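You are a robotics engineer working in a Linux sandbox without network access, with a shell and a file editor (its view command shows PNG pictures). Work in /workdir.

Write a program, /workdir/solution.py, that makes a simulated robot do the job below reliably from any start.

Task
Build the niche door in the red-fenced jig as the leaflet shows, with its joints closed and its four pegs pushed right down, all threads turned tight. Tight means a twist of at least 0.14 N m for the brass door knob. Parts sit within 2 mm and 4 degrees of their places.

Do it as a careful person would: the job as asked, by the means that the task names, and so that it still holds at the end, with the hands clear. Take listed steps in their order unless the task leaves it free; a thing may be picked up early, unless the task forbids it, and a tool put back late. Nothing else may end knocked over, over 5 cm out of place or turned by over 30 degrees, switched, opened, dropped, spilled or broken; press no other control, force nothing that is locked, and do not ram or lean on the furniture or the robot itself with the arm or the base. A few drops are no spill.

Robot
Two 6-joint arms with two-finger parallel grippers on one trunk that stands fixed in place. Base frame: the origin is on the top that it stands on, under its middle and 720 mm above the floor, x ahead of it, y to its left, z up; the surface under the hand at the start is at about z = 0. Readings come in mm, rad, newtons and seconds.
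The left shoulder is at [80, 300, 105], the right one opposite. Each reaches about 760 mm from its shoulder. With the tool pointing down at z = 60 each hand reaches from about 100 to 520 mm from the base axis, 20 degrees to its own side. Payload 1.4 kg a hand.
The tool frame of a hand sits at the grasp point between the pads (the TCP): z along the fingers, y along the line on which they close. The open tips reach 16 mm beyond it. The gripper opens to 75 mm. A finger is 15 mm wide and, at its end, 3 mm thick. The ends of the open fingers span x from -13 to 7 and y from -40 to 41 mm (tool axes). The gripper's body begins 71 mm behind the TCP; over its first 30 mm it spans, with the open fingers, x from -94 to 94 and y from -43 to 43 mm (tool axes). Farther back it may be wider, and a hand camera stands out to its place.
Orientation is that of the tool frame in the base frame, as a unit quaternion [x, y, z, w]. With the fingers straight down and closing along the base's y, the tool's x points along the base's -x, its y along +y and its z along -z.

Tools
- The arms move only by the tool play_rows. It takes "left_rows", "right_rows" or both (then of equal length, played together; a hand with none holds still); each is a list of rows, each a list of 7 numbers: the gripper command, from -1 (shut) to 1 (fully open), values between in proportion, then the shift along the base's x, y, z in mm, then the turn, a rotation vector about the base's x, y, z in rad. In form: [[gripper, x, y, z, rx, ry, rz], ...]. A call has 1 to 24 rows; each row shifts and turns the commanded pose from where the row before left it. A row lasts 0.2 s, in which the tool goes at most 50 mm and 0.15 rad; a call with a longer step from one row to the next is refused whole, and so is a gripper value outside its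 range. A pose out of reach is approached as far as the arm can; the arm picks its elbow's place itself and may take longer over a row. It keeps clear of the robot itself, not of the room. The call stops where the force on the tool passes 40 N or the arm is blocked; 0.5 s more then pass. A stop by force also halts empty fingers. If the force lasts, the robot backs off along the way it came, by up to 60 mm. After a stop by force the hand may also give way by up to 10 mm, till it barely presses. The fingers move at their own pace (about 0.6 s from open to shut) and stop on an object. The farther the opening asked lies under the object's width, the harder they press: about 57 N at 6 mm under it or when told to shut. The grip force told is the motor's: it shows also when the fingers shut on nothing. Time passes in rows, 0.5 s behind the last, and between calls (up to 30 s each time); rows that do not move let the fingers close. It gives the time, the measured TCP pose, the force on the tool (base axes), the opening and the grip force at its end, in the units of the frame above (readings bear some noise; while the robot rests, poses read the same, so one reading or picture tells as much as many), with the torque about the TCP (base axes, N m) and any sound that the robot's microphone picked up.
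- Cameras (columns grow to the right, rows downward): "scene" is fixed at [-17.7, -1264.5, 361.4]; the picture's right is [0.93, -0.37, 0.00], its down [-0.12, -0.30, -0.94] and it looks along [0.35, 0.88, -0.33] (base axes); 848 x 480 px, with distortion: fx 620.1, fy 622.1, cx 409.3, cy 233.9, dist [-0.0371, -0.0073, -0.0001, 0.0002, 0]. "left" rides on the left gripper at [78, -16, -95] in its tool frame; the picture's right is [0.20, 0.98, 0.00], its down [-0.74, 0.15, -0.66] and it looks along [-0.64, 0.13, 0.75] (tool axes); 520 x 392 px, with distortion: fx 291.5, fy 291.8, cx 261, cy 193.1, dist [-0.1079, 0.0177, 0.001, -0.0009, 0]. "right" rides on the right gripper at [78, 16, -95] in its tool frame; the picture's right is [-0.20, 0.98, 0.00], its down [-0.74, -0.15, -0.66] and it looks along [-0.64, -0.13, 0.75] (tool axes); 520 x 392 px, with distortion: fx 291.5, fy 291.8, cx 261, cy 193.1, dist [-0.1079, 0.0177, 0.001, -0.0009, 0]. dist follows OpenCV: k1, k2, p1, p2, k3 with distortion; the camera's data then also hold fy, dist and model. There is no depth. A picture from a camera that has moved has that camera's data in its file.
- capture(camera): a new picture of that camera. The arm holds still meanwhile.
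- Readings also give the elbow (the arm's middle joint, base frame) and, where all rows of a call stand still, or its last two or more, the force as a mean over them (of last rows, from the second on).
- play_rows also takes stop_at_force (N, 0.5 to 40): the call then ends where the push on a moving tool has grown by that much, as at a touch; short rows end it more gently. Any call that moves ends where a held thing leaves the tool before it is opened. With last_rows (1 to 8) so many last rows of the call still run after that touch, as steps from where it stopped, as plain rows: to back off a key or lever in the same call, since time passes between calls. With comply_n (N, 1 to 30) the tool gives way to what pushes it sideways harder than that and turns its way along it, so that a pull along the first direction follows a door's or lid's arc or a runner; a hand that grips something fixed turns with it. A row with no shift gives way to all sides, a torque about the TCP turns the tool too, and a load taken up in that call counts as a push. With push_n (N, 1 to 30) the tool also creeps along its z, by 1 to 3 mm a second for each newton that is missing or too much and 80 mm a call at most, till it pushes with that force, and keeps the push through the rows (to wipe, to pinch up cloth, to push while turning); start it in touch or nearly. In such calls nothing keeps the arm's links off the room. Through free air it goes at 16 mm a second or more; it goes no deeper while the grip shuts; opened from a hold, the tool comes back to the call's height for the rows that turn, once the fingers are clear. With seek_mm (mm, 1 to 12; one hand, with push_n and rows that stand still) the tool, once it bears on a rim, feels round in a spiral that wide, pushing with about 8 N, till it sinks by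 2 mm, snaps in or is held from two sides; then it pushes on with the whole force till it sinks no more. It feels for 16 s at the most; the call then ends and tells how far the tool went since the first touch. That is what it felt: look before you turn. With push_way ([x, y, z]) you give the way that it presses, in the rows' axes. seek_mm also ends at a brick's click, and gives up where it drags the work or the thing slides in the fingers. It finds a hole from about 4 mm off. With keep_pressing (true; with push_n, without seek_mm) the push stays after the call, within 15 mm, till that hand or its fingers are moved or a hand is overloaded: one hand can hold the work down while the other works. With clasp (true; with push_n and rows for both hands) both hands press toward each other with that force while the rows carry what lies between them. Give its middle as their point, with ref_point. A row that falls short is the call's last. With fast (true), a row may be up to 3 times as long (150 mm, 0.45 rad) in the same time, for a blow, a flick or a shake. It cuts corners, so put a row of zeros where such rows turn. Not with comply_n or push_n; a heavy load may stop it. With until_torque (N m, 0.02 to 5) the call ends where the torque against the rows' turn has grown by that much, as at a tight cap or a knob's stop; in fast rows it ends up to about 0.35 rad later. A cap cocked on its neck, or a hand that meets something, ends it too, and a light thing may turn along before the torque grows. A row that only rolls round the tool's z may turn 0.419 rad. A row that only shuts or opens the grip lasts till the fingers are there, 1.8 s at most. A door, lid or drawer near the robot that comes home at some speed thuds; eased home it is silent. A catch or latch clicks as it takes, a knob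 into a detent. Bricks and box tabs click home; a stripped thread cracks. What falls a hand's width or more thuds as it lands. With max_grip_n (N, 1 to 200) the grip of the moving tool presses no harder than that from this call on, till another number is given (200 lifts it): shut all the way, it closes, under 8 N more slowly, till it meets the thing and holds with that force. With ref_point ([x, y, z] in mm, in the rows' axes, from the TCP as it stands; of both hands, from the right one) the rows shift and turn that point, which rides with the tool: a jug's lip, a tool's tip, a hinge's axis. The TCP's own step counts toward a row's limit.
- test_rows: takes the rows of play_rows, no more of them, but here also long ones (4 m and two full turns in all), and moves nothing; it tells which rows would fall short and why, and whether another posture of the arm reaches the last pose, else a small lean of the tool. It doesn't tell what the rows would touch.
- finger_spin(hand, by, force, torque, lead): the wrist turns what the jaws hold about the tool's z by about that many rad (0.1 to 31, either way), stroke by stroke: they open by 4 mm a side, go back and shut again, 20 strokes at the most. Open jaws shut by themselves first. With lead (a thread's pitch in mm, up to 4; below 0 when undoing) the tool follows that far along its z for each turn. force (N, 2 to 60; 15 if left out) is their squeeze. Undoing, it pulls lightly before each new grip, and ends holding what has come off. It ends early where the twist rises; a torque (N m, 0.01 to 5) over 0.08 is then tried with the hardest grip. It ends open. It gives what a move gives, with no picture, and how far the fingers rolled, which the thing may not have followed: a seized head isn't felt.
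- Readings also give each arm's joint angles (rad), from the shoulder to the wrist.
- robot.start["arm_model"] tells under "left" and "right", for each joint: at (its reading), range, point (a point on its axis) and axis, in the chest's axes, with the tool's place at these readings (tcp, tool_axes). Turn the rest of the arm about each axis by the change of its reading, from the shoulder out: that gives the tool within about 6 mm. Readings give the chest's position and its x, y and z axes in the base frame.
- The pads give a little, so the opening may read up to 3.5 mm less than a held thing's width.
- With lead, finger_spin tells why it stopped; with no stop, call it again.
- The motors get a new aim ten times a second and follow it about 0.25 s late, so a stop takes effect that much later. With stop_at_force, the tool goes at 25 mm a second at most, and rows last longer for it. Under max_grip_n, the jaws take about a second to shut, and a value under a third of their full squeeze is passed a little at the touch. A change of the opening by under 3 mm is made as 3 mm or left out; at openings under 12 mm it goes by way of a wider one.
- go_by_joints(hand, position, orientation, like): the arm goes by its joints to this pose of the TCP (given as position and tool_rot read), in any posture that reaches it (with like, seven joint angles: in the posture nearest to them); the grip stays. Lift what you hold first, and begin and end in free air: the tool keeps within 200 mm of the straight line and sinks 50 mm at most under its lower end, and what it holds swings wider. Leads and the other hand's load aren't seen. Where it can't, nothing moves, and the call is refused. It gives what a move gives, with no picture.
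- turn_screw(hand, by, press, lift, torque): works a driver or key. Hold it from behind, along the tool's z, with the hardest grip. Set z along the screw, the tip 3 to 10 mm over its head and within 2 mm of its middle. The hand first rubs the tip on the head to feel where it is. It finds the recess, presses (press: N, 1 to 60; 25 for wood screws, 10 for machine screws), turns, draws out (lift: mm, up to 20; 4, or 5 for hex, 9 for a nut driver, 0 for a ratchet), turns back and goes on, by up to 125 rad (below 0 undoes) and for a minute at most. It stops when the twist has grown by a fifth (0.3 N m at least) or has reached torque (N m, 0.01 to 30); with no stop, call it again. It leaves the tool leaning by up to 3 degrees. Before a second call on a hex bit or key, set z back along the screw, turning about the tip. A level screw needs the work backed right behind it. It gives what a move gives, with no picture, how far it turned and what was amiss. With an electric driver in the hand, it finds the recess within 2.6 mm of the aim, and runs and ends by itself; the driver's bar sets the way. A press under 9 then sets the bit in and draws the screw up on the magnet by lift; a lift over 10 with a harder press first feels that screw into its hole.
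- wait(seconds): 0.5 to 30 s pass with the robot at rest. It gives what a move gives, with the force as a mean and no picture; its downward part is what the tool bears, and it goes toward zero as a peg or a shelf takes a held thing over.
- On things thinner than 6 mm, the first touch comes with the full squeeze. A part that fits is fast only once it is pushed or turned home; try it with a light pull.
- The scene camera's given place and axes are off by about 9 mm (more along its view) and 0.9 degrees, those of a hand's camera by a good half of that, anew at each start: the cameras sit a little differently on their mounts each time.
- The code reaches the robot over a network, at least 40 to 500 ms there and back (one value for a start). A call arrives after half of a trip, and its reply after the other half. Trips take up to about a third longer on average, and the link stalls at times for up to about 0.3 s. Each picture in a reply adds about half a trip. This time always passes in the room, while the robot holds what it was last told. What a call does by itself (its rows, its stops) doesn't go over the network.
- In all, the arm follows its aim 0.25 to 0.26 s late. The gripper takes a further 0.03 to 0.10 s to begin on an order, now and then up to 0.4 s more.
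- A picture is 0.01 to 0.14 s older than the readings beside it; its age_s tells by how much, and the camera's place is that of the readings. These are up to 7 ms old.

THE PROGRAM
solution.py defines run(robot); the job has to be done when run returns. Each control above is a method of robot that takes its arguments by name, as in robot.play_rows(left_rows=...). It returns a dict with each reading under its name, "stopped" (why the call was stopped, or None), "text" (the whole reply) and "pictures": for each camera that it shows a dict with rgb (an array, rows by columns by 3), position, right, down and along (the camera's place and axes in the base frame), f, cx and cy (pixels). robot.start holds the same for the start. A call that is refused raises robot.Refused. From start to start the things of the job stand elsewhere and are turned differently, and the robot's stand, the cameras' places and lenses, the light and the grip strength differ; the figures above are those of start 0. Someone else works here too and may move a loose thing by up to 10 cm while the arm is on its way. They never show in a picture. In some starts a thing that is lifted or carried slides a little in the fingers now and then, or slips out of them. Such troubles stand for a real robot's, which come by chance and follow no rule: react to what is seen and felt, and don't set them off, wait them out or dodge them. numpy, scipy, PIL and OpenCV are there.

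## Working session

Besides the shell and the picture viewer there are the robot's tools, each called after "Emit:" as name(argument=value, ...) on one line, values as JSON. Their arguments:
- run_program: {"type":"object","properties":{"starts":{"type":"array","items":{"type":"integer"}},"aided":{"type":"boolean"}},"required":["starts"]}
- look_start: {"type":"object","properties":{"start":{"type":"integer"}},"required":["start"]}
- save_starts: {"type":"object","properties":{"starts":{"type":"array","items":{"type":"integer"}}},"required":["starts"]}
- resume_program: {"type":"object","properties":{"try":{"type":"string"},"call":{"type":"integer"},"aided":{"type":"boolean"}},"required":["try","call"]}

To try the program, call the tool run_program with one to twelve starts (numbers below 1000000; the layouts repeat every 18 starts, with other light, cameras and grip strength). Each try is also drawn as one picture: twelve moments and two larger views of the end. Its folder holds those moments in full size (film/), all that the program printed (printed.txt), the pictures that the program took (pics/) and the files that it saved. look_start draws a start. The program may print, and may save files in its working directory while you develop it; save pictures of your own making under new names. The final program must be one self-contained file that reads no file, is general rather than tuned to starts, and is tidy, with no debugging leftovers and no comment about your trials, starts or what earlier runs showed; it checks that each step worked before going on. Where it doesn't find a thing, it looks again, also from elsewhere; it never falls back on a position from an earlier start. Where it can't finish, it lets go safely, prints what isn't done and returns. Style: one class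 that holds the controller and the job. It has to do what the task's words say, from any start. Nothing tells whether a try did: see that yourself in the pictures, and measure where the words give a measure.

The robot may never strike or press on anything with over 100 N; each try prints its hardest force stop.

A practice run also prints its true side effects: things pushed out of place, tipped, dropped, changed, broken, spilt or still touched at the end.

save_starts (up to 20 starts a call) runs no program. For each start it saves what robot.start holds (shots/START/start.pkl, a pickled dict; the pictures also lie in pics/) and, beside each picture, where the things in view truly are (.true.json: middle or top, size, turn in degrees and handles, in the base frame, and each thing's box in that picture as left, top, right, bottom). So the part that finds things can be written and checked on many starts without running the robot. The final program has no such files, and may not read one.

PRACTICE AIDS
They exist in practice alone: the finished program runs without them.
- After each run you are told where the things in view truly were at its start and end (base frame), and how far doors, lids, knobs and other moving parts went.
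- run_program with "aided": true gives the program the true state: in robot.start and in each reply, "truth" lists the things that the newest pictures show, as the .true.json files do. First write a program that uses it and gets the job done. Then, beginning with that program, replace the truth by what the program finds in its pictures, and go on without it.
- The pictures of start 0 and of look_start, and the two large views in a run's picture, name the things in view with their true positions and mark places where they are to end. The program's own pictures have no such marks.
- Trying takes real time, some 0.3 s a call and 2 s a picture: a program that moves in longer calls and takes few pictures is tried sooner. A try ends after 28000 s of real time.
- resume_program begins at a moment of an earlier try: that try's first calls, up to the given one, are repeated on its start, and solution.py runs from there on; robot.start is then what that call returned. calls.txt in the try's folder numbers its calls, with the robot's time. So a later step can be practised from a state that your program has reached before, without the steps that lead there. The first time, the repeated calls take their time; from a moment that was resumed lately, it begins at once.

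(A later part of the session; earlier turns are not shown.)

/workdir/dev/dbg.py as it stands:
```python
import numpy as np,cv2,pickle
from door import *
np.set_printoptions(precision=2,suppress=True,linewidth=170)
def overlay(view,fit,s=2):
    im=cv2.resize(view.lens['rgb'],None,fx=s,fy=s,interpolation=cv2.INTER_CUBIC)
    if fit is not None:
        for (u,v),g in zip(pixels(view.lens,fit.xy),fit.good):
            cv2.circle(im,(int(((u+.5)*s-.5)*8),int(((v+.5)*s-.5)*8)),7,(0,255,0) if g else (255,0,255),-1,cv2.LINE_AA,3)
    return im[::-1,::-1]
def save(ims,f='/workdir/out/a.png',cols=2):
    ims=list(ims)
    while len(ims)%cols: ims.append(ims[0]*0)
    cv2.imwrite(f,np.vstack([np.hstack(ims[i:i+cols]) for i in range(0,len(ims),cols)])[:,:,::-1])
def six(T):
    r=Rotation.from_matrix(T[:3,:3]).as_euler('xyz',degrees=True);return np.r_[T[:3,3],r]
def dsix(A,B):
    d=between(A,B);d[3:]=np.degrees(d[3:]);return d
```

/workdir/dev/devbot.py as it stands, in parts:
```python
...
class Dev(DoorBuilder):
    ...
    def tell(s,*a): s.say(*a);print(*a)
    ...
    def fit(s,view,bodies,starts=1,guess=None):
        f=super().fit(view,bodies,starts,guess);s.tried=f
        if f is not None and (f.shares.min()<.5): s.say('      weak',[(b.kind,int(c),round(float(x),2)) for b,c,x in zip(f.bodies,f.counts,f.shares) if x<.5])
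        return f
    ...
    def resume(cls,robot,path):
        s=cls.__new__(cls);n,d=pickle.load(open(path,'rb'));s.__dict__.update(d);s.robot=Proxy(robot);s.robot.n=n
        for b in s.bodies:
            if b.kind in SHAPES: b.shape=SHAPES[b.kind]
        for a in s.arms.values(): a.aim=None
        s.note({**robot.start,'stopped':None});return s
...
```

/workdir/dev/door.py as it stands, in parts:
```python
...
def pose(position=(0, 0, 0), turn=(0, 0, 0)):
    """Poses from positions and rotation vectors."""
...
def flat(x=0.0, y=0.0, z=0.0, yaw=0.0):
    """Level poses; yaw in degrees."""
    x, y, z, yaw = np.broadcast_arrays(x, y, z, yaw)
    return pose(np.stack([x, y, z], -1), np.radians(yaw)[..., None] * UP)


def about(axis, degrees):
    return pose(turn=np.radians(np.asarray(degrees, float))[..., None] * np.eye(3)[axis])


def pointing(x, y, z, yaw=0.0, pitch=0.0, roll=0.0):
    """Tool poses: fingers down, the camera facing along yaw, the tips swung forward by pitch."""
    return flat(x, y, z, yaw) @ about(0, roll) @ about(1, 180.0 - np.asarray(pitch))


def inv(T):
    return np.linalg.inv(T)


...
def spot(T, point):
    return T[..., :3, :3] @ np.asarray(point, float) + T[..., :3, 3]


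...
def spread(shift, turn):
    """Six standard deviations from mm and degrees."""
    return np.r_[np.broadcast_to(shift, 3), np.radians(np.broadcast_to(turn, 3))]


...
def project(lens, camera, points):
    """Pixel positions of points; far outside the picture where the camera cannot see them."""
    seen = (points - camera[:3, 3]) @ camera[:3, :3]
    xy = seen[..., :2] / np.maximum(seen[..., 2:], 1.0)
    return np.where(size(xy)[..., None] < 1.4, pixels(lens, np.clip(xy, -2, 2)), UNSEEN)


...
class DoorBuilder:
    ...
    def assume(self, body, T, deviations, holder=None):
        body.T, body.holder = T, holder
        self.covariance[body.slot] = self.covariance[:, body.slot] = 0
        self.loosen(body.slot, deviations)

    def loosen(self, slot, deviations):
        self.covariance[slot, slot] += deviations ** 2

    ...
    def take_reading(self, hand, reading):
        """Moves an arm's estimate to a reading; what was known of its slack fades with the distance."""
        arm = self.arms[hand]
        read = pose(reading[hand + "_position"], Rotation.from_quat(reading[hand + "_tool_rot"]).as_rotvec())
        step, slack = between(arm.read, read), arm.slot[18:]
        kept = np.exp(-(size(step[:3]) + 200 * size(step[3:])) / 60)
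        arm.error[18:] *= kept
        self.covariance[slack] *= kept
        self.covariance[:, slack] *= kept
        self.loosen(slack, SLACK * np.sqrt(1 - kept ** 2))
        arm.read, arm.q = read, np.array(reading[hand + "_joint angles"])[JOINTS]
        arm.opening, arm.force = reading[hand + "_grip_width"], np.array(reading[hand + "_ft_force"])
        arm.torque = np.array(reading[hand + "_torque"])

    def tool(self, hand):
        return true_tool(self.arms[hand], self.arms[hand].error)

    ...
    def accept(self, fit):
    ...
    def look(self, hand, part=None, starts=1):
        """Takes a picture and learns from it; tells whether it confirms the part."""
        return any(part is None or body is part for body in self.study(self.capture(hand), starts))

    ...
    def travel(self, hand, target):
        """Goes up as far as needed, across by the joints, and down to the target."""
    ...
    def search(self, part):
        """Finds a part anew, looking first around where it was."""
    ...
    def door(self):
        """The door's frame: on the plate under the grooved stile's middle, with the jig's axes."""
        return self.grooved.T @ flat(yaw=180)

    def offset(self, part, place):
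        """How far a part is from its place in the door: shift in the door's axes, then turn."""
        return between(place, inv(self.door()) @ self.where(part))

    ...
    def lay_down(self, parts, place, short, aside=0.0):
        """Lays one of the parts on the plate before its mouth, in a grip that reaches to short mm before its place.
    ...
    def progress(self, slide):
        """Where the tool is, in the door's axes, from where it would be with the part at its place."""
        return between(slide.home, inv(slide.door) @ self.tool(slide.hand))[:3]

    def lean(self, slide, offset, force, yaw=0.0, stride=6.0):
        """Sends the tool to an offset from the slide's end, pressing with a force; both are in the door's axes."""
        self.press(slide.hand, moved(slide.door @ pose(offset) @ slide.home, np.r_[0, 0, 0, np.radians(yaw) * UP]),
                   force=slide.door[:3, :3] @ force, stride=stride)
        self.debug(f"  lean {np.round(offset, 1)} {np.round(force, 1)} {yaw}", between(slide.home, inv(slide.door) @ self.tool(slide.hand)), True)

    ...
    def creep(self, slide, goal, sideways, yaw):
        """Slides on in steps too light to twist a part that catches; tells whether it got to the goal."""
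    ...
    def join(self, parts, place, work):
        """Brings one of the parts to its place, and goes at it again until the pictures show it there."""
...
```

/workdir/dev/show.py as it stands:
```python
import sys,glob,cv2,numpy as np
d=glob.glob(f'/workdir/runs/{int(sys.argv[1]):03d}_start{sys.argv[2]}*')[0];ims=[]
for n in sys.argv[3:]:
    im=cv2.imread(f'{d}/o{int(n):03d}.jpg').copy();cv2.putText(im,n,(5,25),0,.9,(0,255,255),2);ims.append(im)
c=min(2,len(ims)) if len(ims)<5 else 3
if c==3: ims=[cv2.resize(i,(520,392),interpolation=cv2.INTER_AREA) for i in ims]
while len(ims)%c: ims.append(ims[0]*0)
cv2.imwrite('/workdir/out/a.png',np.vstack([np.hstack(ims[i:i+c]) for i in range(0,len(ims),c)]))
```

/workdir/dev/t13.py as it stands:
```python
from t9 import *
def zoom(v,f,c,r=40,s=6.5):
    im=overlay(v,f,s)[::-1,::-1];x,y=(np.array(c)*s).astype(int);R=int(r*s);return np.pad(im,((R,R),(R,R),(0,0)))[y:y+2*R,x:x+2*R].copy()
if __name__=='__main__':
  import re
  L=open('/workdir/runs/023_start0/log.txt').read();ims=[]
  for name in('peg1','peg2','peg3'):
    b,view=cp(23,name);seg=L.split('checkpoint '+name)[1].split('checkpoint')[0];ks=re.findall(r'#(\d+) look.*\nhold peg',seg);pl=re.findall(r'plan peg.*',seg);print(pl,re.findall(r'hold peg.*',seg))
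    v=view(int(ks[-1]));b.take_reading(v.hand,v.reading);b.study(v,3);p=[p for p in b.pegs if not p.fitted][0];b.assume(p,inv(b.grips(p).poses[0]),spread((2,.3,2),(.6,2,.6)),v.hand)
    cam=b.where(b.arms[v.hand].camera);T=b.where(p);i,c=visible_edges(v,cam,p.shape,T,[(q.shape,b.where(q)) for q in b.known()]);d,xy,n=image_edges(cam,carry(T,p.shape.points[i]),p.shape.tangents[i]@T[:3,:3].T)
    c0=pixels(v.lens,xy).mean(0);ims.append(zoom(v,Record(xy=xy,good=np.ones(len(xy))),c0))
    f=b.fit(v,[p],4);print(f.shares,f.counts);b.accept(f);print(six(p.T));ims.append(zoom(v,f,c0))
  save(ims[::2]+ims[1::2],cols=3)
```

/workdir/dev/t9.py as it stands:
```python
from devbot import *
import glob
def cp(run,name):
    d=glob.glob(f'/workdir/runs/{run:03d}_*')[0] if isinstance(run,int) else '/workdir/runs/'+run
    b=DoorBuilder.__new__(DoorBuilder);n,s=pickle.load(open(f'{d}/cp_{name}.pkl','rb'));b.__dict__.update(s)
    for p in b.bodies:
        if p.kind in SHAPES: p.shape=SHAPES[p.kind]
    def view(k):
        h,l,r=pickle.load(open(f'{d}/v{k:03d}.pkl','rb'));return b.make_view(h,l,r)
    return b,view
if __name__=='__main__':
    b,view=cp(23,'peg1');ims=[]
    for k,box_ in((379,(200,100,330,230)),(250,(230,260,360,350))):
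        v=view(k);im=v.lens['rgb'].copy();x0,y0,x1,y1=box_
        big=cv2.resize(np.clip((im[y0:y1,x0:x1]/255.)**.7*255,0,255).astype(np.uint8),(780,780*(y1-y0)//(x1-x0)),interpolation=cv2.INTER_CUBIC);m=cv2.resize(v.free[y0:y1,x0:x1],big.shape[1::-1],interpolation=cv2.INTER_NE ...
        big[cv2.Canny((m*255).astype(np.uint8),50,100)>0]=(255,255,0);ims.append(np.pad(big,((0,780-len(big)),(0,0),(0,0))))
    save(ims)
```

```bash
cd /workdir; cat > dev/entries.py <<'EOF'
import re,sys,glob
for d in sorted(sum([glob.glob(f'/workdir/runs/{int(a):03d}_*') for a in sys.argv[1:]],[])):
    L=open(d+'/log.txt').read();o=[]
    for seg in re.split(r'\nplan ',L)[1:]:
        if not seg.startswith(('slat','stud')) or 'left at' not in seg: continue
        h=re.search(r'hold \w+.*?\[(.*?)\]',seg);n=len(re.findall(r'lean \[.*?\] \[ ?-?1\.  0\. -2\.\]',seg));y=re.search(r'left at \[(.*?)\]',seg).group(1).split()[1]
        o.append(f"{seg[:2]}{seg.split('] ')[1][0]} r{h.group(1).split()[3] if h else '-'} n{n} y{y}")
    print(d[14:],' | '.join(o))
EOF
python dev/entries.py 23 25; awk '/checkpoint slat/,/checkpoint studded/' runs/025_start4/log.txt | grep -v "^#[0-9]* t" | grep -v "weak\|look" | cut -c1-150 | grep -B22 -A12 "^slat \[  -4.7"
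```

```text
023_start0 slr r1.8 n2 y-21.4 | slr r1.6 n1 y-21.2 | slr r-0.6 n1 y-20.6 | str r0.1 n2 y-13.6
025_start1 slr r2. n3 y-20.3 | slr r1.6 n4 y-24. | slr r1.2 n1 y-21.1 | str r0.2 n1 y-13.7
025_start2 sll r1.4 n1 y-20.8 | sll r1.5 n1 y-21. | sll r1.1 n1 y-19.4
025_start3 slr r1.9 n8 y-155.8 | slr r- n8 y-18.1 | slr r1.7 n1 y-22.6 | slr r1.3 n2 y-22.6 | str r0.1 n1 y-14.1
025_start4 sll r1.3 n5 y-23. | sll r1.1 n8 y-104. | sll r- n3 y-15.2 | sll r1.2 n1 y-23.3 | str r0.1 n1 y-14.8
  lean [  0.  -97.2   0. ] [ 3.   1.5 -2. ] 1.0 [   1.8 -102.4   -1.9   -0.4   -0.4    1. ]
  lean [  0.  -98.4   0. ] [ 3.   2.5 -2. ] 1.0 [   2.4 -101.7   -1.3   -0.2   -0.3    0.9]
  lean [   0.  -113.2    0. ] [ 1.  0. -2.] -3.0 [   1.8 -108.4   -0.5    0.9   -0.3   -2.3]
  lean [   0.  -104.4    0. ] [ 2.1  1.5 -2. ] -3.0 [   4.  -105.7   -1.1    0.3   -0.9   -2.5]
  lean [   0.  -101.7    0. ] [ 2.1  1.5 -2. ] -3.0 [   4.2 -105.4   -1.4   -0.1   -1.1   -2.7]
  lean [   0.  -101.4    0. ] [ 2.1  2.5 -2. ] -3.0 [   4.  -104.7   -1.3   -0.    -1.1   -2.9]
  lean [   0.  -100.7    0. ] [-3.   1.5 -2. ] -1.0 [  -2.6 -104.3   -1.3   -0.3    0.4   -1. ]
  lean [   0.  -100.3    0. ] [-3.   2.5 -2. ] -1.0 [  -2.1 -103.6   -1.3   -0.     0.4   -0.7]
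  lean [   0.  -113.2    0. ] [-1.  0. -2.] 3.0 [  -2.3 -107.    -0.2    1.7    0.9    1.3]
  lean [   0. -103.    0.] [-2.8  1.5 -2. ] 3.0 [  -3.4 -104.1   -0.8    0.7    0.5    1.5]
  lean [   0.  -100.1    0. ] [-2.8  1.5 -2. ] 3.0 [  -2.6 -103.    -0.9    0.4    0.3    1.6]
  lean [  0. -99.   0.] [-2.8  2.5 -2. ] 3.0 [  -2.5 -101.7   -1.4    0.3    0.     1.9]
  lean [  0.  -97.7   0. ] [ 4.   1.5 -2. ] 1.0 [   4.6 -101.3   -1.6   -0.3   -1.     1. ]
  lean [  0.  -97.3   0. ] [ 4.   2.5 -2. ] 1.0 [   5.1 -100.8   -1.3   -0.5   -1.2    1. ]
  lean [   0.  -113.2    0. ] [ 1.  0. -2.] -3.0 [   3.8 -108.2   -0.2    1.2   -0.4   -2.2]
  lean [   0.  -104.2    0. ] [ 2.8  1.5 -2. ] -3.0 [   6.2 -105.4   -1.1    0.4   -1.4   -2. ]
  lean [   0.  -101.4    0. ] [ 2.8  1.5 -2. ] -3.0 [   6.2 -105.1   -1.3    0.1   -1.5   -1.9]
  lean [   0.  -101.1    0. ] [ 2.8  2.5 -2. ] -3.0 [   6.2 -104.3   -1.4   -0.    -1.4   -2. ]
  lean [   0.  -100.3    0. ] [-4.   1.5 -2. ] -1.0 [  -3.9 -103.3   -1.2   -0.     1.2   -0.4]
  lean [  0.  -99.3   0. ] [-4.   2.5 -2. ] -1.0 [  -3.4 -102.4   -1.3    0.1    1.1   -0.2]
  lean [  -3.4 -102.4   -0. ] [0 0 0] 0.0 [  -2.5 -105.    -1.    -0.3    0.3   -0.2]
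left at [  -4.7 -104.    -0.2   -0.     0.     0.2]
slat [  -4.7 -104.    -0.2   -0.     0.     0.2]
plan slat [337.55  34.38   0.3 ] left cost 1.0 goal 0 rest None take [-0.   0.  18.8  0.  -0.   0. ] 0.0 s
  lean [   0.  -106.7    0. ] [ 0.  -1.5 -1. ] 0.0 [  -1.9 -109.8    0.5   -0.7   -0.1    0. ]
  lean [   0.  -109.1    0. ] [ 0.  -1.5 -1. ] 0.0 [  -0.9 -111.4    0.7   -0.7   -0.     0. ]
  lean [   0.  -111.4    0. ] [ 0.  -1.5 -1. ] 0.0 [  -0.2 -113.2    0.7   -0.7   -0.     0. ]
  lean [   0.  -113.8    0. ] [ 0.  -1.5 -1. ] 0.0 [  -0.  -114.8    0.5   -0.5   -0.     0. ]
  lean [   0.  -116.2    0. ] [ 0.  -1.5 -1. ] 0.0 [  -0.5 -117.2    0.6   -0.5   -0.2    0. ]
  lean [   0.  -116.2    0. ] [ 0  0 -2] 0.0 [  -0.  -116.3    0.4   -0.2   -0.2   -0.1]
  lean [   0.  -113.2    0. ] [-1.  0. -2.] 3.0 [  -1.4 -114.9    0.2   -0.3   -0.     1.9]
  lean [   0.  -110.9    0. ] [-1.4  1.5 -2. ] 3.0 [  -3.8 -109.4   -0.5    0.5    0.6    2.4]
  lean [   0.  -105.4    0. ] [-1.4  1.5 -2. ] 3.0 [  -3.9 -105.5   -0.7    0.2    0.8    2.6]
  lean [   0.  -101.5    0. ] [-1.4  1.5 -2. ] 3.0 [  -3.7 -101.7   -0.8    0.3    0.9    2.7]
  lean [  0.  -97.7   0. ] [-1.4  1.5 -2. ] 3.0 [ -4.1 -98.2  -1.5   0.2   0.9   2.7]
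```

```bash
cd /workdir; head -c 900 shots/1/pics/*left*.true.json 2>/dev/null | tr -d ' \n' | head -c 900; echo; ls shots | head -30 | tr '\n' ' '; python dev/show.py 25 3 $(awk '/checkpoint slat1/,/checkpoint slat2/' runs/025_start3/log.txt | grep look | cut -d' ' -f1 | tr -d '#' | sed -n 4,7p)
```

```text
{"time_s":0.0,"things":[{"name":"studdeddoorstile","centre":[228.0,-526.0,15.0],"size":[45.0,250.0,30.0],"yaw":-88.0,"tilt":0,"foot_top_z":[0.0,30.0]},{"name":"doorrail","centre":[238.0,-805.0,10.0],"size":[214.0,45.0,19.0],"yaw":177.0,"tilt":0,"foot_top_z":[0.0,19.0]},{"name":"doorrail","centre":[341.0,-691.0,10.0],"size":[214.0,45.0,19.0],"yaw":-25.0,"tilt":0,"foot_top_z":[0.0,19.0]},{"name":"beadboardslat","centre":[203.0,-74.0,8.0],"size":[55.0,171.0,16.0],"yaw":89.0,"tilt":0,"foot_top_z":[0.0,16.0]},{"name":"beadboardslat","centre":[206.0,8.0,8.0],"size":[55.0,171.0,16.0],"yaw":-83.0,"tilt":0,"foot_top_z":[0.0,16.0]},{"name":"beadboardslat","centre":[329.0,160.0,8.0],"size":[55.0,171.0,16.0],"yaw":6.0,"tilt":0,"foot_top_z":[0.0,16.0],"box":[-7,-21,191,26]},{"name":"w
0 1 10 11 12 13 14 15 16 17 2 3 4 5 6 7 8 9 
```

View /workdir/out/a.png

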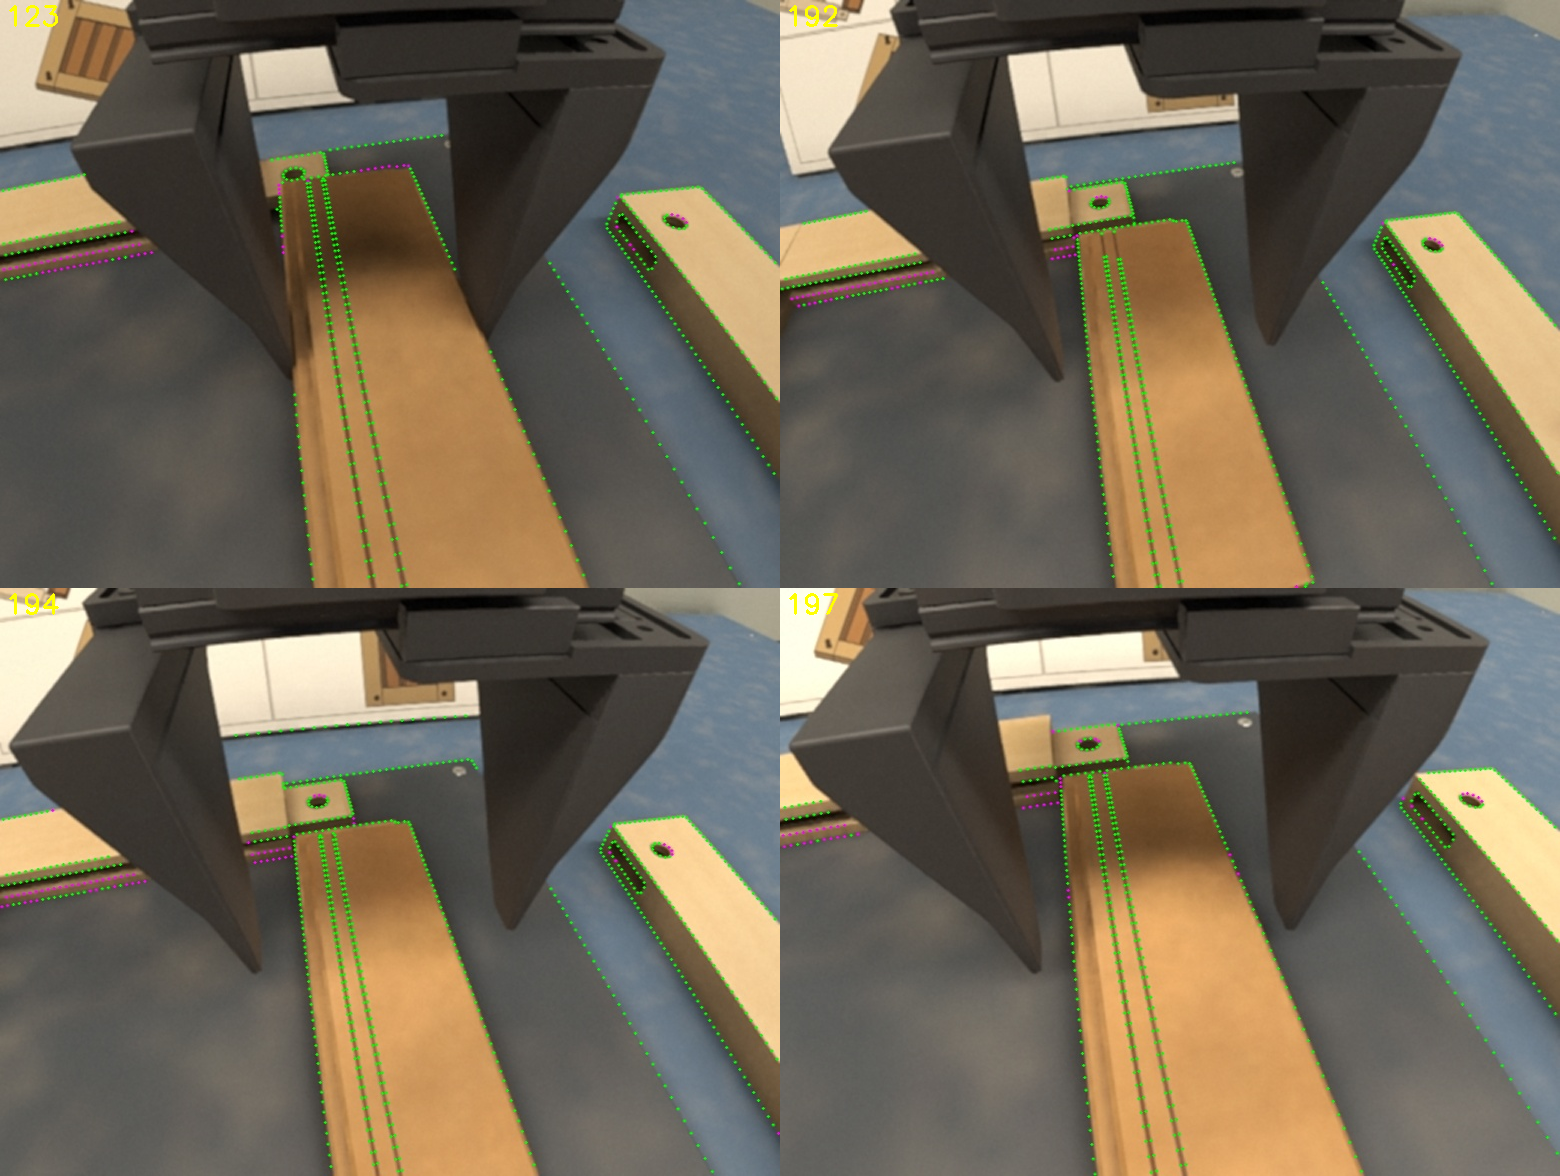

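```bash
cd /workdir; cat > solution.py <<'EOF'
import sys
sys.path.insert(0,'/workdir/dev')
from devbot import *
def run(robot):
    b=Dev.resume(robot,'/workdir/runs/025_start3/cp_slat1.pkl')
    try:
        place=flat(0,-45,0);s=b.lay_down(b.slats,place,20);mouth=-155.2;part=s.part
        b.arms['left'].grip=1.0
        b.travel('left',b.door()@pointing(0,-45,60,-90,0))
        def see(tag):
            for r in b.rails: b.loosen(r.slot,spread((.7,.3,0),(0,0,.5)))
            b.loosen(part.slot,spread((1,.5,.7),(1,.5,1)))
            b.look('left',starts=3);b.look('right',starts=2)
            ends=[spot(inv(b.door())@r.T,(-75.2*np.sign((inv(b.door())@r.T)[1,0]),22.5,0))[0] for r in b.rails]
            o=b.offset(part,place);b.tell(b.robot.n,tag,'tool',b.progress(s).round(1),'slat',np.r_[o[:3],np.degrees(o[3:])].round(1),'ends',np.round(sorted(ends),1))
        see('laid')
        for sweep in (2.0,-2.0,2.5):
            side=np.sign(sweep)
            b.lean(s,(0,mouth-8,0),(-side,0,-2),3*side);see('back')
            r=b.creep(s,mouth+14,-.7*sweep,3*side);see('stage1 %s'%r)
            if not r: r=b.creep(s,mouth+14,sweep,side);see('stage2 %s'%r)
        for f in (3,-3,3,-3):
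            b.lean(s,(0,mouth-8,0),(f,0,-2));see('side %d'%f)
    except Exception: b.tell(traceback.format_exc()[-600:])
EOF
```

```text
(no output)
```

Emit:
resume_program(try="025_start3", call=108, aided=true)

```text
start 3: the program ran to its end; ended at 328 s after 87 calls; force stops 0; side effects: door slat is still touched; picture: runs/026_start3/film.png
truly, at the start (base frame, mm): studded door stile middle [276.0, -418.0, 15.0], turned -93.0 degrees; door rail middle [354.0, -502.0, 10.0], turned -2.0 degrees; door rail middle [224.0, -613.0, 10.0], turned -4.0 degrees; beadboard slat middle [237.0, 65.0, 8.0], turned -95.0 degrees; beadboard slat middle [212.0, 207.0, 8.0], turned 137.0 degrees; beadboard slat middle [436.0, 256.0, 8.0], turned 103.0 degrees; walnut peg middle [465.0, 179.0, 18.0], turned 77.0 degrees; walnut peg middle [379.0, 152.0, 18.0], turned -87.0 degrees; walnut peg middle [411.0, 107.0, 18.0], turned -24.0 degrees; walnut peg middle [512.0, 51.0, 18.0], turned 135.0 degrees; brass door knob middle [407.0, -649.0, 14.0], turned -68.0 degrees; grooved door stile middle [340.0, -67.0, 22.0], turned -90.0 degrees
truly, at the end (base frame, mm): studded door stile middle [276.0, -418.0, 15.0], turned -93.0 degrees; door rail middle [237.0, -180.0, 22.0], turned -91.0 degrees; door rail middle [441.0, -181.0, 22.0], turned 89.0 degrees; beadboard slat middle [337.0, -278.0, 20.0], turned -91.0 degrees; beadboard slat middle [212.0, 207.0, 8.0], turned 137.0 degrees; beadboard slat middle [436.0, 256.0, 8.0], turned 103.0 degrees; walnut peg middle [465.0, 179.0, 18.0], turned 77.0 degrees; walnut peg middle [379.0, 152.0, 18.0], turned -87.0 degrees; walnut peg middle [411.0, 107.0, 18.0], turned -24.0 degrees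; walnut peg middle [512.0, 51.0, 18.0], turned 135.0 degrees; brass door knob middle [407.0, -649.0, 14.0], turned -68.0 degrees; grooved door stile middle [340.0, -68.0, 22.0], turned -90.0 degrees; leaflet middle [657.0, -241.0, 133.0], turned -94.0 degrees
133 laid tool [  -0.  -166.8    0.2] slat [   0.1 -166.4    0.2   -0.3   -0.2    0.3] ends [-79.  84.]
136 back tool [  -0.6 -165.     0.5] slat [  -1.  -164.9    0.6   -0.6   -0.1    1.4] ends [-79.3  83.2]
143 stage1 False tool [  -0.7 -155.2    0.6] slat [  -1.3 -155.4    0.8   -1.4   -0.2    2.1] ends [-79.5  83.9]
148 stage2 False tool [   0.3 -153.2    0.1] slat [  -0.7 -153.7    0.2   -1.8   -0.3    0.1] ends [-79.8  84.8]
151 back tool [   3.7 -161.8   -0.5] slat [   2.5 -162.1   -0.2   -1.4   -0.3   -3. ] ends [-79.9  84.1]
160 stage1 False tool [   4.8 -147.    -0.2] slat [   2.8 -147.8    0.1   -2.2   -0.1   -4.5] ends [-80.1  83.7]
167 stage2 False tool [  -0.5 -142.7   -0. ] slat [  -2.3 -143.4    0.4   -2.7    0.1   -2.5] ends [-80.2  80.6]
170 back tool [  -0.4 -158.2   -0.2] slat [  -2.2 -158.2    0.    -1.4   -0.     1.7] ends [-80.3  80.6]
177 stage1 False tool [  -1.1 -149.4    0.3] slat [  -3.3 -150.3    0.6   -2.6    0.2    2.5] ends [-80.3  80.6]
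183 stage2 True tool [   4.8 -143.3   -0.2] slat [   4.5 -144.2    0.3   -2.5   -0.7    0.2] ends [-80.3  80.6]
186 side 3 tool [   6.5 -157.5   -0.9] slat [   6.2 -158.    -0.4   -0.9   -0.6    0.2] ends [-80.3  80.6]
189 side -3 tool [  -0.5 -162.7   -0.6] slat [  -2.6 -163.4   -0.2   -2.8    0.4   -0.5] ends [-80.3  80.6]
192 side 3 tool [   6.2 -164.3   -1.3] slat [   3.8 -165.1   -0.9   -2.8   -0.3   -0.7] ends [-80.3  80.6]
195 side -3 tool [  -0.6 -164.3   -0.8] slat [  -3.3 -165.    -0.4   -3.     0.2   -0.6] ends [-80.3  80.6]
```

```bash
cd /workdir; python dev/show.py 26 3 132 142 159 182; sed -n 1,400p runs/026_start3/log.txt | grep "weak\|look" | cut -c1-250 | sed -n 4,24p
```

```text
      weak [('slat', 271, 0.48)]
#119 look r dtool [0.56 0.34 0.07 0.06 0.02 0.19] [('jig', 57, 0.98), ('stud', 160, 0.96), ('rail', 112, 0.6)]
#119 look r dtool [0.09 0.02 0.08 0.01 0.03 0.  ] [('jig', 56, 0.98), ('stud', 160, 0.96), ('rail', 121, 0.6), ('slat', 272, 0.58)]
#123 look r dtool [ 0.12  0.19 -0.1   0.01  0.03  0.03] [('jig', 49, 0.98), ('stud', 151, 0.95), ('rail', 124, 0.68), ('slat', 277, 0.5)]
      weak [('jig', 223, 0.19), ('rail', 15, 0.2), ('peg', 36, 0.03)]
#132 look l dtool [ 0.25  1.44 -1.27  0.07  0.2  -0.15] [('groo', 46, 0.65), ('leaf', 13, 0.77)]
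#133 look r dtool [ 0.16  0.14  0.34  0.01 -0.    0.09] [('jig', 36, 0.83), ('stud', 144, 0.95), ('rail', 114, 0.59), ('slat', 282, 0.63)]
      weak [('jig', 224, 0.15), ('rail', 16, 0.19), ('peg', 36, 0.03)]
#135 look l dtool [ 0.02  0.36  0.25 -0.05  0.02 -0.13] [('groo', 45, 0.8), ('leaf', 13, 0.77)]
#136 look r dtool [ 0.24 -0.41  0.38  0.07 -0.12 -0.11] [('jig', 33, 0.91), ('stud', 141, 0.93), ('rail', 114, 0.61), ('slat', 282, 0.58)]
      weak [('jig', 226, 0.17), ('rail', 15, 0.27), ('peg', 36, 0.03)]
      weak [('rail', 12, 0.25)]
#142 look l dtool [-0.01  0.33  0.13 -0.03  0.02 -0.12] [('groo', 46, 0.8), ('leaf', 13, 0.77)]
#143 look r dtool [ 0.21 -0.52  0.32 -0.02 -0.06 -0.01] [('jig', 36, 0.86), ('stud', 127, 0.95), ('rail', 119, 0.81), ('slat', 284, 0.63)]
      weak [('jig', 226, 0.19), ('rail', 14, 0.29), ('peg', 36, 0.06)]
      weak [('rail', 12, 0.25)]
#147 look l dtool [-0.02  0.31  0.11 -0.02  0.02 -0.09] [('groo', 46, 0.8), ('leaf', 13, 0.77)]
#148 look r dtool [-0.66 -0.73  0.1  -0.02  0.16 -0.01] [('jig', 32, 0.91), ('stud', 130, 0.94), ('rail', 110, 0.63), ('slat', 284, 0.67)]
      weak [('jig', 226, 0.15), ('rail', 14, 0.07), ('peg', 36, 0.03)]
#150 look l dtool [-0.03  0.24  0.1  -0.01  0.02 -0.07] [('groo', 47, 0.89), ('leaf', 13, 0.77)]
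#151 look r dtool [ 0.34  1.01 -0.37  0.12  0.09  0.17] [('jig', 42, 0.86), ('stud', 138, 0.96), ('rail', 125, 0.73), ('slat', 280, 0.68)]
```

View /workdir/out/a.png

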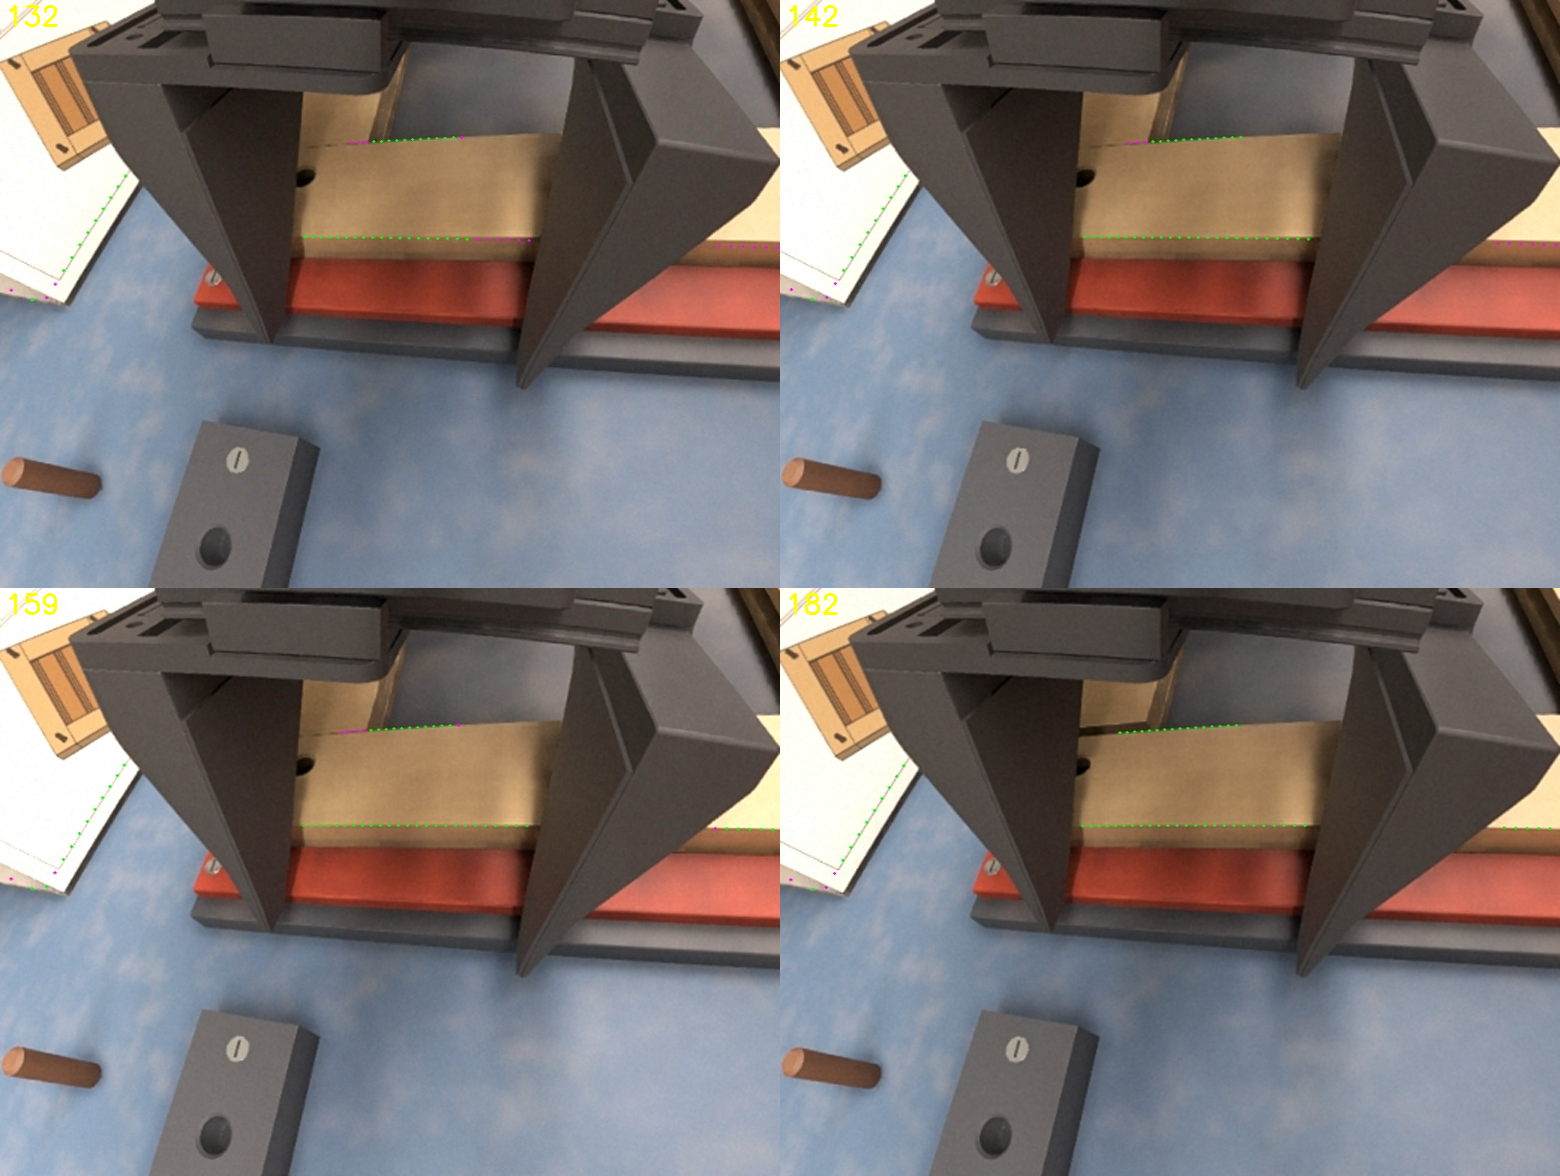

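```bash
cd /workdir/dev; cat > t15.py <<'EOF'
from t9 import *
from t13 import zoom
import re
ims=[]
for run,name in (('025_start3','slat1'),('025_start4','slat2'),('025_start2','slat1'),('025_start1','slat3')):
    L=open(f'/workdir/runs/{run}/log.txt').read();seg=L.split('checkpoint '+name)[1]
    k=int(re.findall(r'#(\d+) look.*\nhold slat',seg)[0]);b,view=cp(run,name);v=view(k);b.take_reading(v.hand,v.reading)
    take=[float(x) for x in re.search(r'take \[(.*?)\]',seg).group(1).split()]
    H=pose(take[:3])@pose(turn=Rotation.from_euler('xyz',take[3:],degrees=True).as_rotvec())@about(1,-180)
    p=b.slats[0]
    for q in b.slats: q.T=None
    b.assume(p,inv(H),spread((2,.5,2),(4,2,.6)),v.hand);f=b.fit(v,[p],1)
    for _ in range(6):
        g=b.fit(v,[p],4);f=g if g.support>f.support else f
    b.accept(f);print(run,k,f.shares,f.counts,dsix(inv(H),p.T));ims.append(overlay(v,f,3)[150:1176,380:1160])
save(ims,cols=2)
EOF
export OMP_NUM_THREADS=1; python t15.py
```

```text
025_start3 121 [0.82] [274] [-2.07 -0.29  2.13  2.86 -0.32 -0.04]
025_start4 240 [0.39] [284] [ 1.92 -0.53 -3.74  4.85  0.75 -0.12]
025_start2 147 [0.52] [300] [ 2.17 -0.33 -0.43  5.56 -0.19  0.17]
025_start1 367 [0.95] [285] [ 1.4   0.16 -1.44  1.26 -0.76 -0.53]
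```

View /workdir/out/a.png

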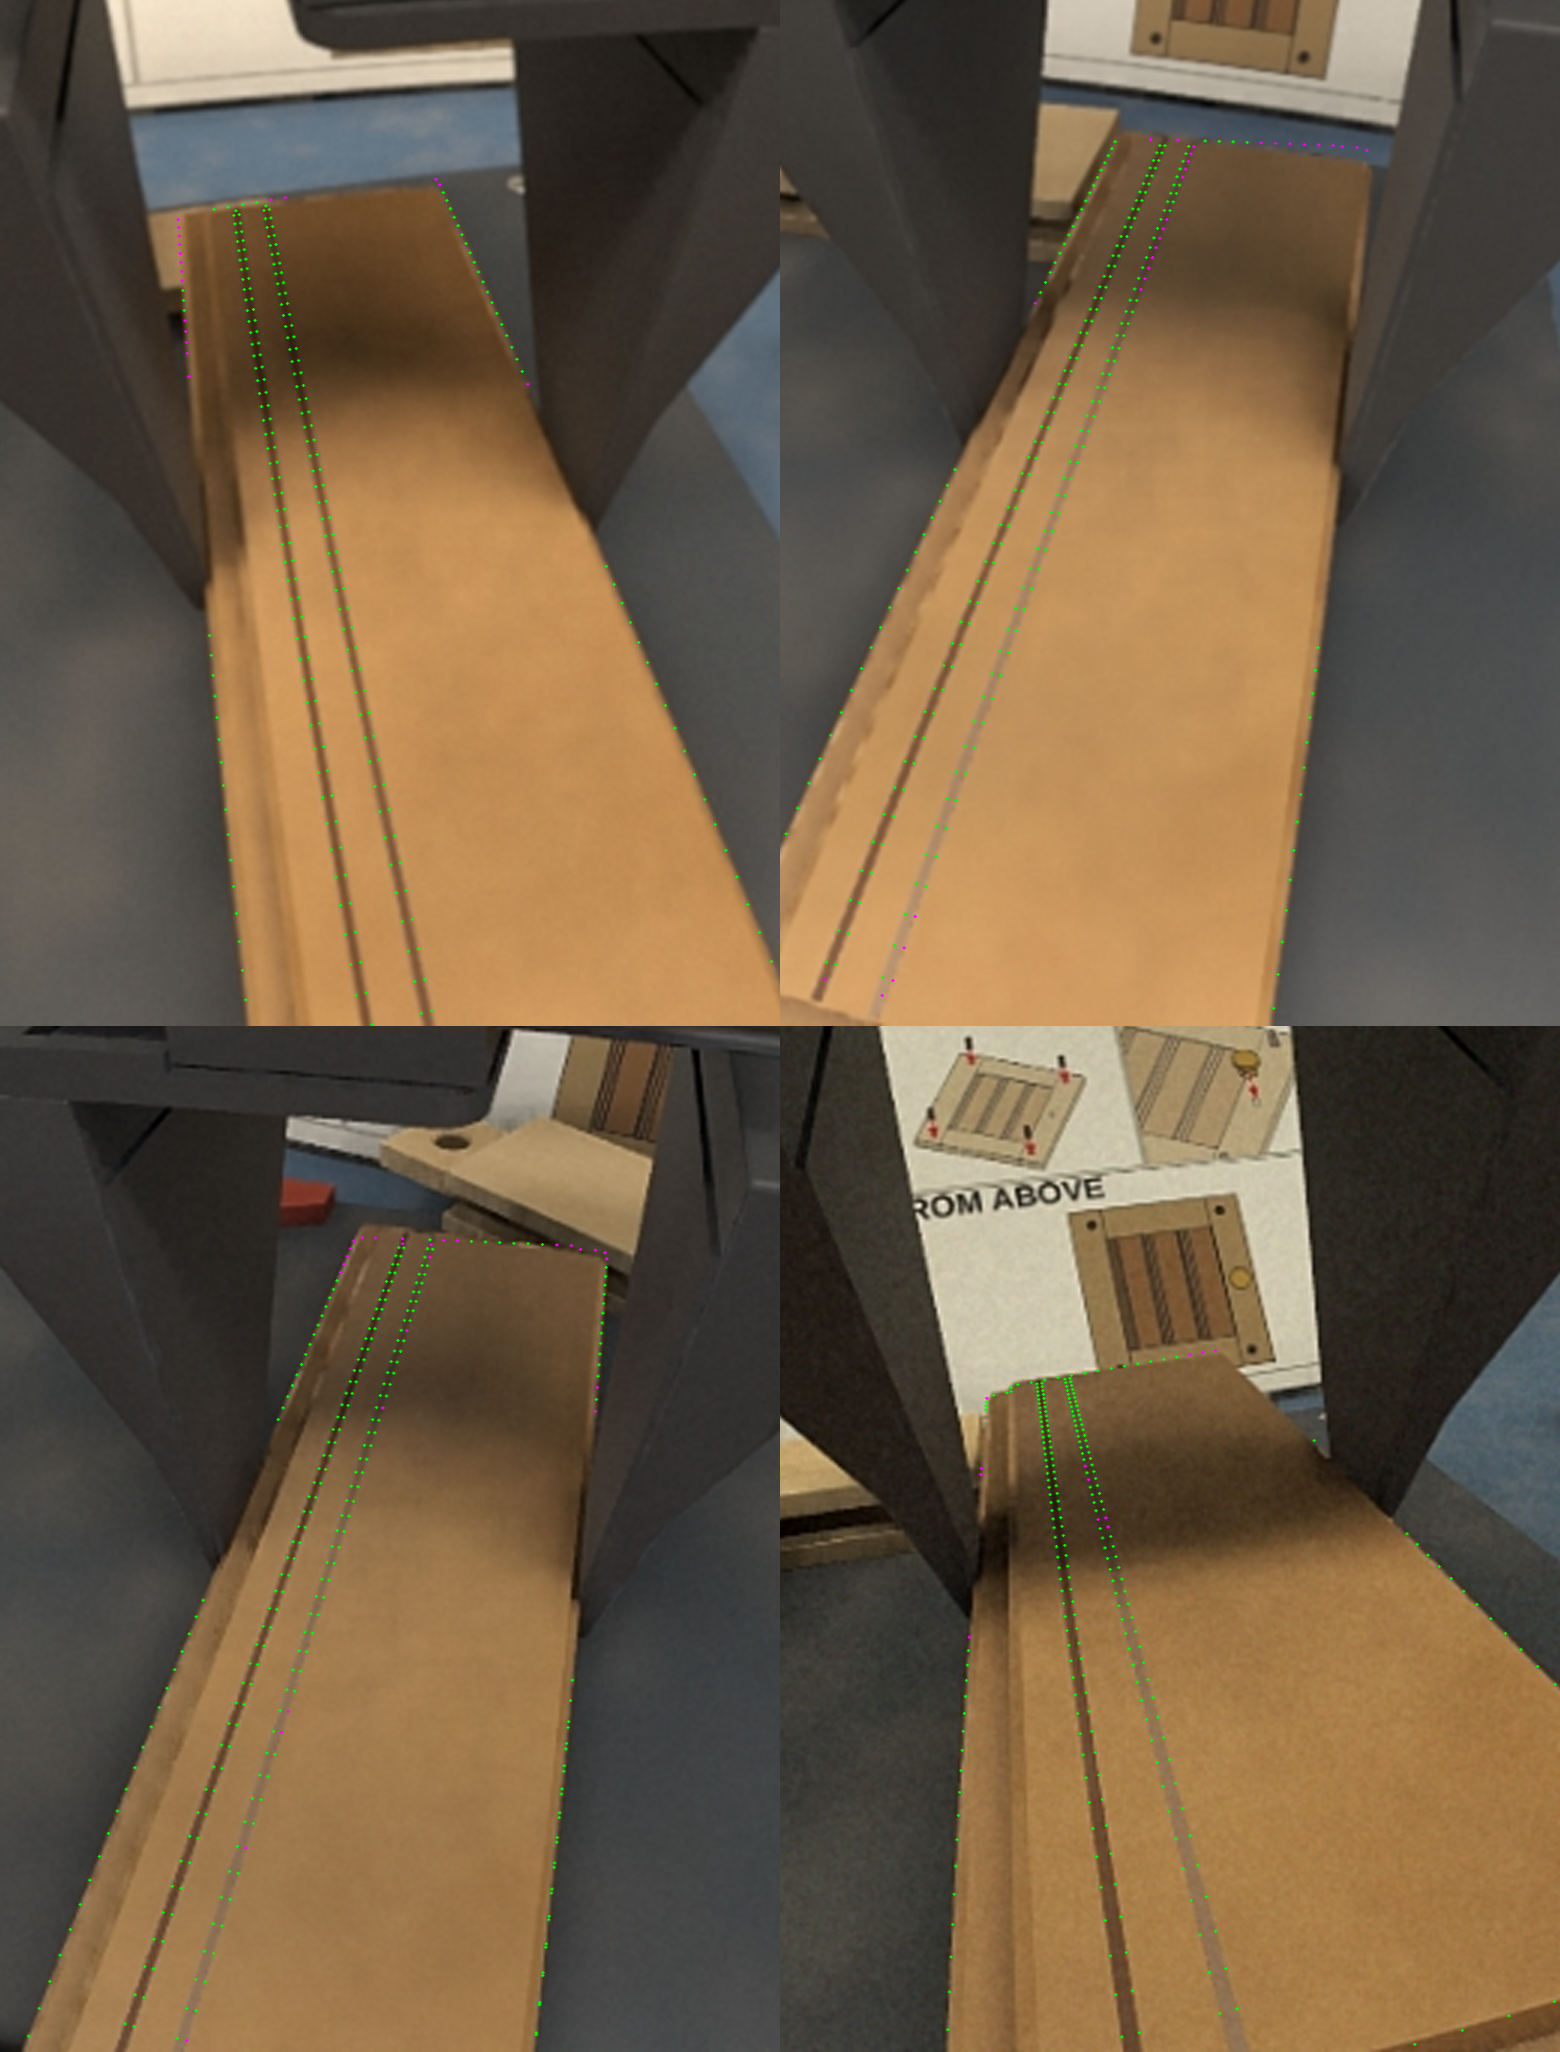

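```bash
cd /workdir/dev; cat > t16.py <<'EOF'
from t9 import *
import re,glob
rows=[];data=[]
for run in ('025_start1','025_start2','025_start3','025_start4'):
  L=open(f'/workdir/runs/{run}/log.txt').read()
  for name in('slat1','slat2','slat3'):
    seg=L.split('checkpoint '+name)[1].split('\nhold slat')[0]
    k=int(re.findall(r'#(\d+) look',seg)[-1]);b,view=cp(run,name);v=view(k);b.take_reading(v.hand,v.reading)
    take=[float(x) for x in re.findall(r'take \[(.*?)\]',seg)[-1].split()]
    H=pose(take[:3])@pose(turn=Rotation.from_euler('xyz',take[3:],degrees=True).as_rotvec())@about(1,-180)
    p=b.slats[0]
    for q in b.slats: q.T=None
    b.assume(p,inv(H),spread((2,.1,1),(.05,1,.1)),v.hand);f=b.fit(v,[p],6)
    C=inv(f.poses[1])@f.poses[0];ys=np.arange(-33,33,.05);xs=np.linspace(-55,-25,40)*np.sign(-C[0,3])
    G=np.stack(np.broadcast_arrays(xs[:,None],ys[None],16.),-1);uv=project(v.lens,C,G).astype(np.float32)
    im=cv2.remap(v.lens['rgb'],uv[...,0],uv[...,1],cv2.INTER_CUBIC);im=np.repeat(im.mean(0)[None],70,0).astype(np.uint8).copy()
    for y,z in((27.5,13),(21.4,16),(21.4,13),(15.7,16),(14.6,16),(9.5,16),(8.4,16),(-26.6,16),(-27.5,15)):
        yy=C[1,3]+(y-C[1,3])*(C[2,3]-16)/(C[2,3]-z);u=int((yy+33)/.05);cv2.line(im,(u,45),(u,69),(0,255,0),1)
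    cv2.putText(im,f'{run[-1]}{v.hand[0]} {C[:3,3].round()} {f.shares.round(2)}',(300,30),0,.7,(255,255,255),2);rows.append(im);print(run,k,C[:3,3],dsix(inv(H),inv(b.tool(v.hand))@f.poses[1]),v.reading[v.hand+'_grip_width'])
save(rows,cols=1)
EOF
export OMP_NUM_THREADS=1; python t16.py
```

```text
025_start1 215 [-75.43  13.45 108.77] [-0.73  0.3  -1.1   0.04  0.21  0.16] 54.4
025_start1 285 [-49.63  13.61 110.46] [-1.32  0.38 -0.5   0.03 -0.97  0.  ] 54.4
025_start1 367 [-109.59   13.45   65.56] [ 1.64  0.37 -2.02  0.01 -0.44  0.1 ] 54.2
025_start2 147 [-78.06 -15.51 121.46] [ 0.05  0.63 -0.05  0.07 -0.23  0.26] 54.2
025_start2 202 [-77.43 -15.88 120.74] [ 0.51  0.43 -0.56  0.02 -0.35  0.  ] 54.2
025_start2 265 [-53.01 -15.46 120.32] [ 1.04  0.09 -0.62 -0.02 -0.3  -0.41] 54.2
025_start3 121 [-75.08  14.95 115.84] [-0.32  0.27  0.97  0.04 -0.13  0.  ] 54.4
025_start3 305 [115.63 -15.44  69.91] [-0.28 -0.04  0.36 -0.02 -0.13  0.18] 54.2
025_start3 378 [ 88.74  12.54 103.34] [ 1.54 -0.24  1.27 -0.01 -0.27 -0.1 ] 53.8
025_start4 145 [-86.46 -19.69 111.58] [ 1.16  0.06 -1.49 -0.07  0.58 -0.5 ] 54.4
025_start4 240 [-86.86 -20.36 109.57] [ 1.25  0.3  -3.04 -0.01  0.91 -0.08] 54.4
025_start4 380 [-86.46 -20.65 112.82] [ 0.    0.12 -1.13  0.05  0.06  0.26] 54.4
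```

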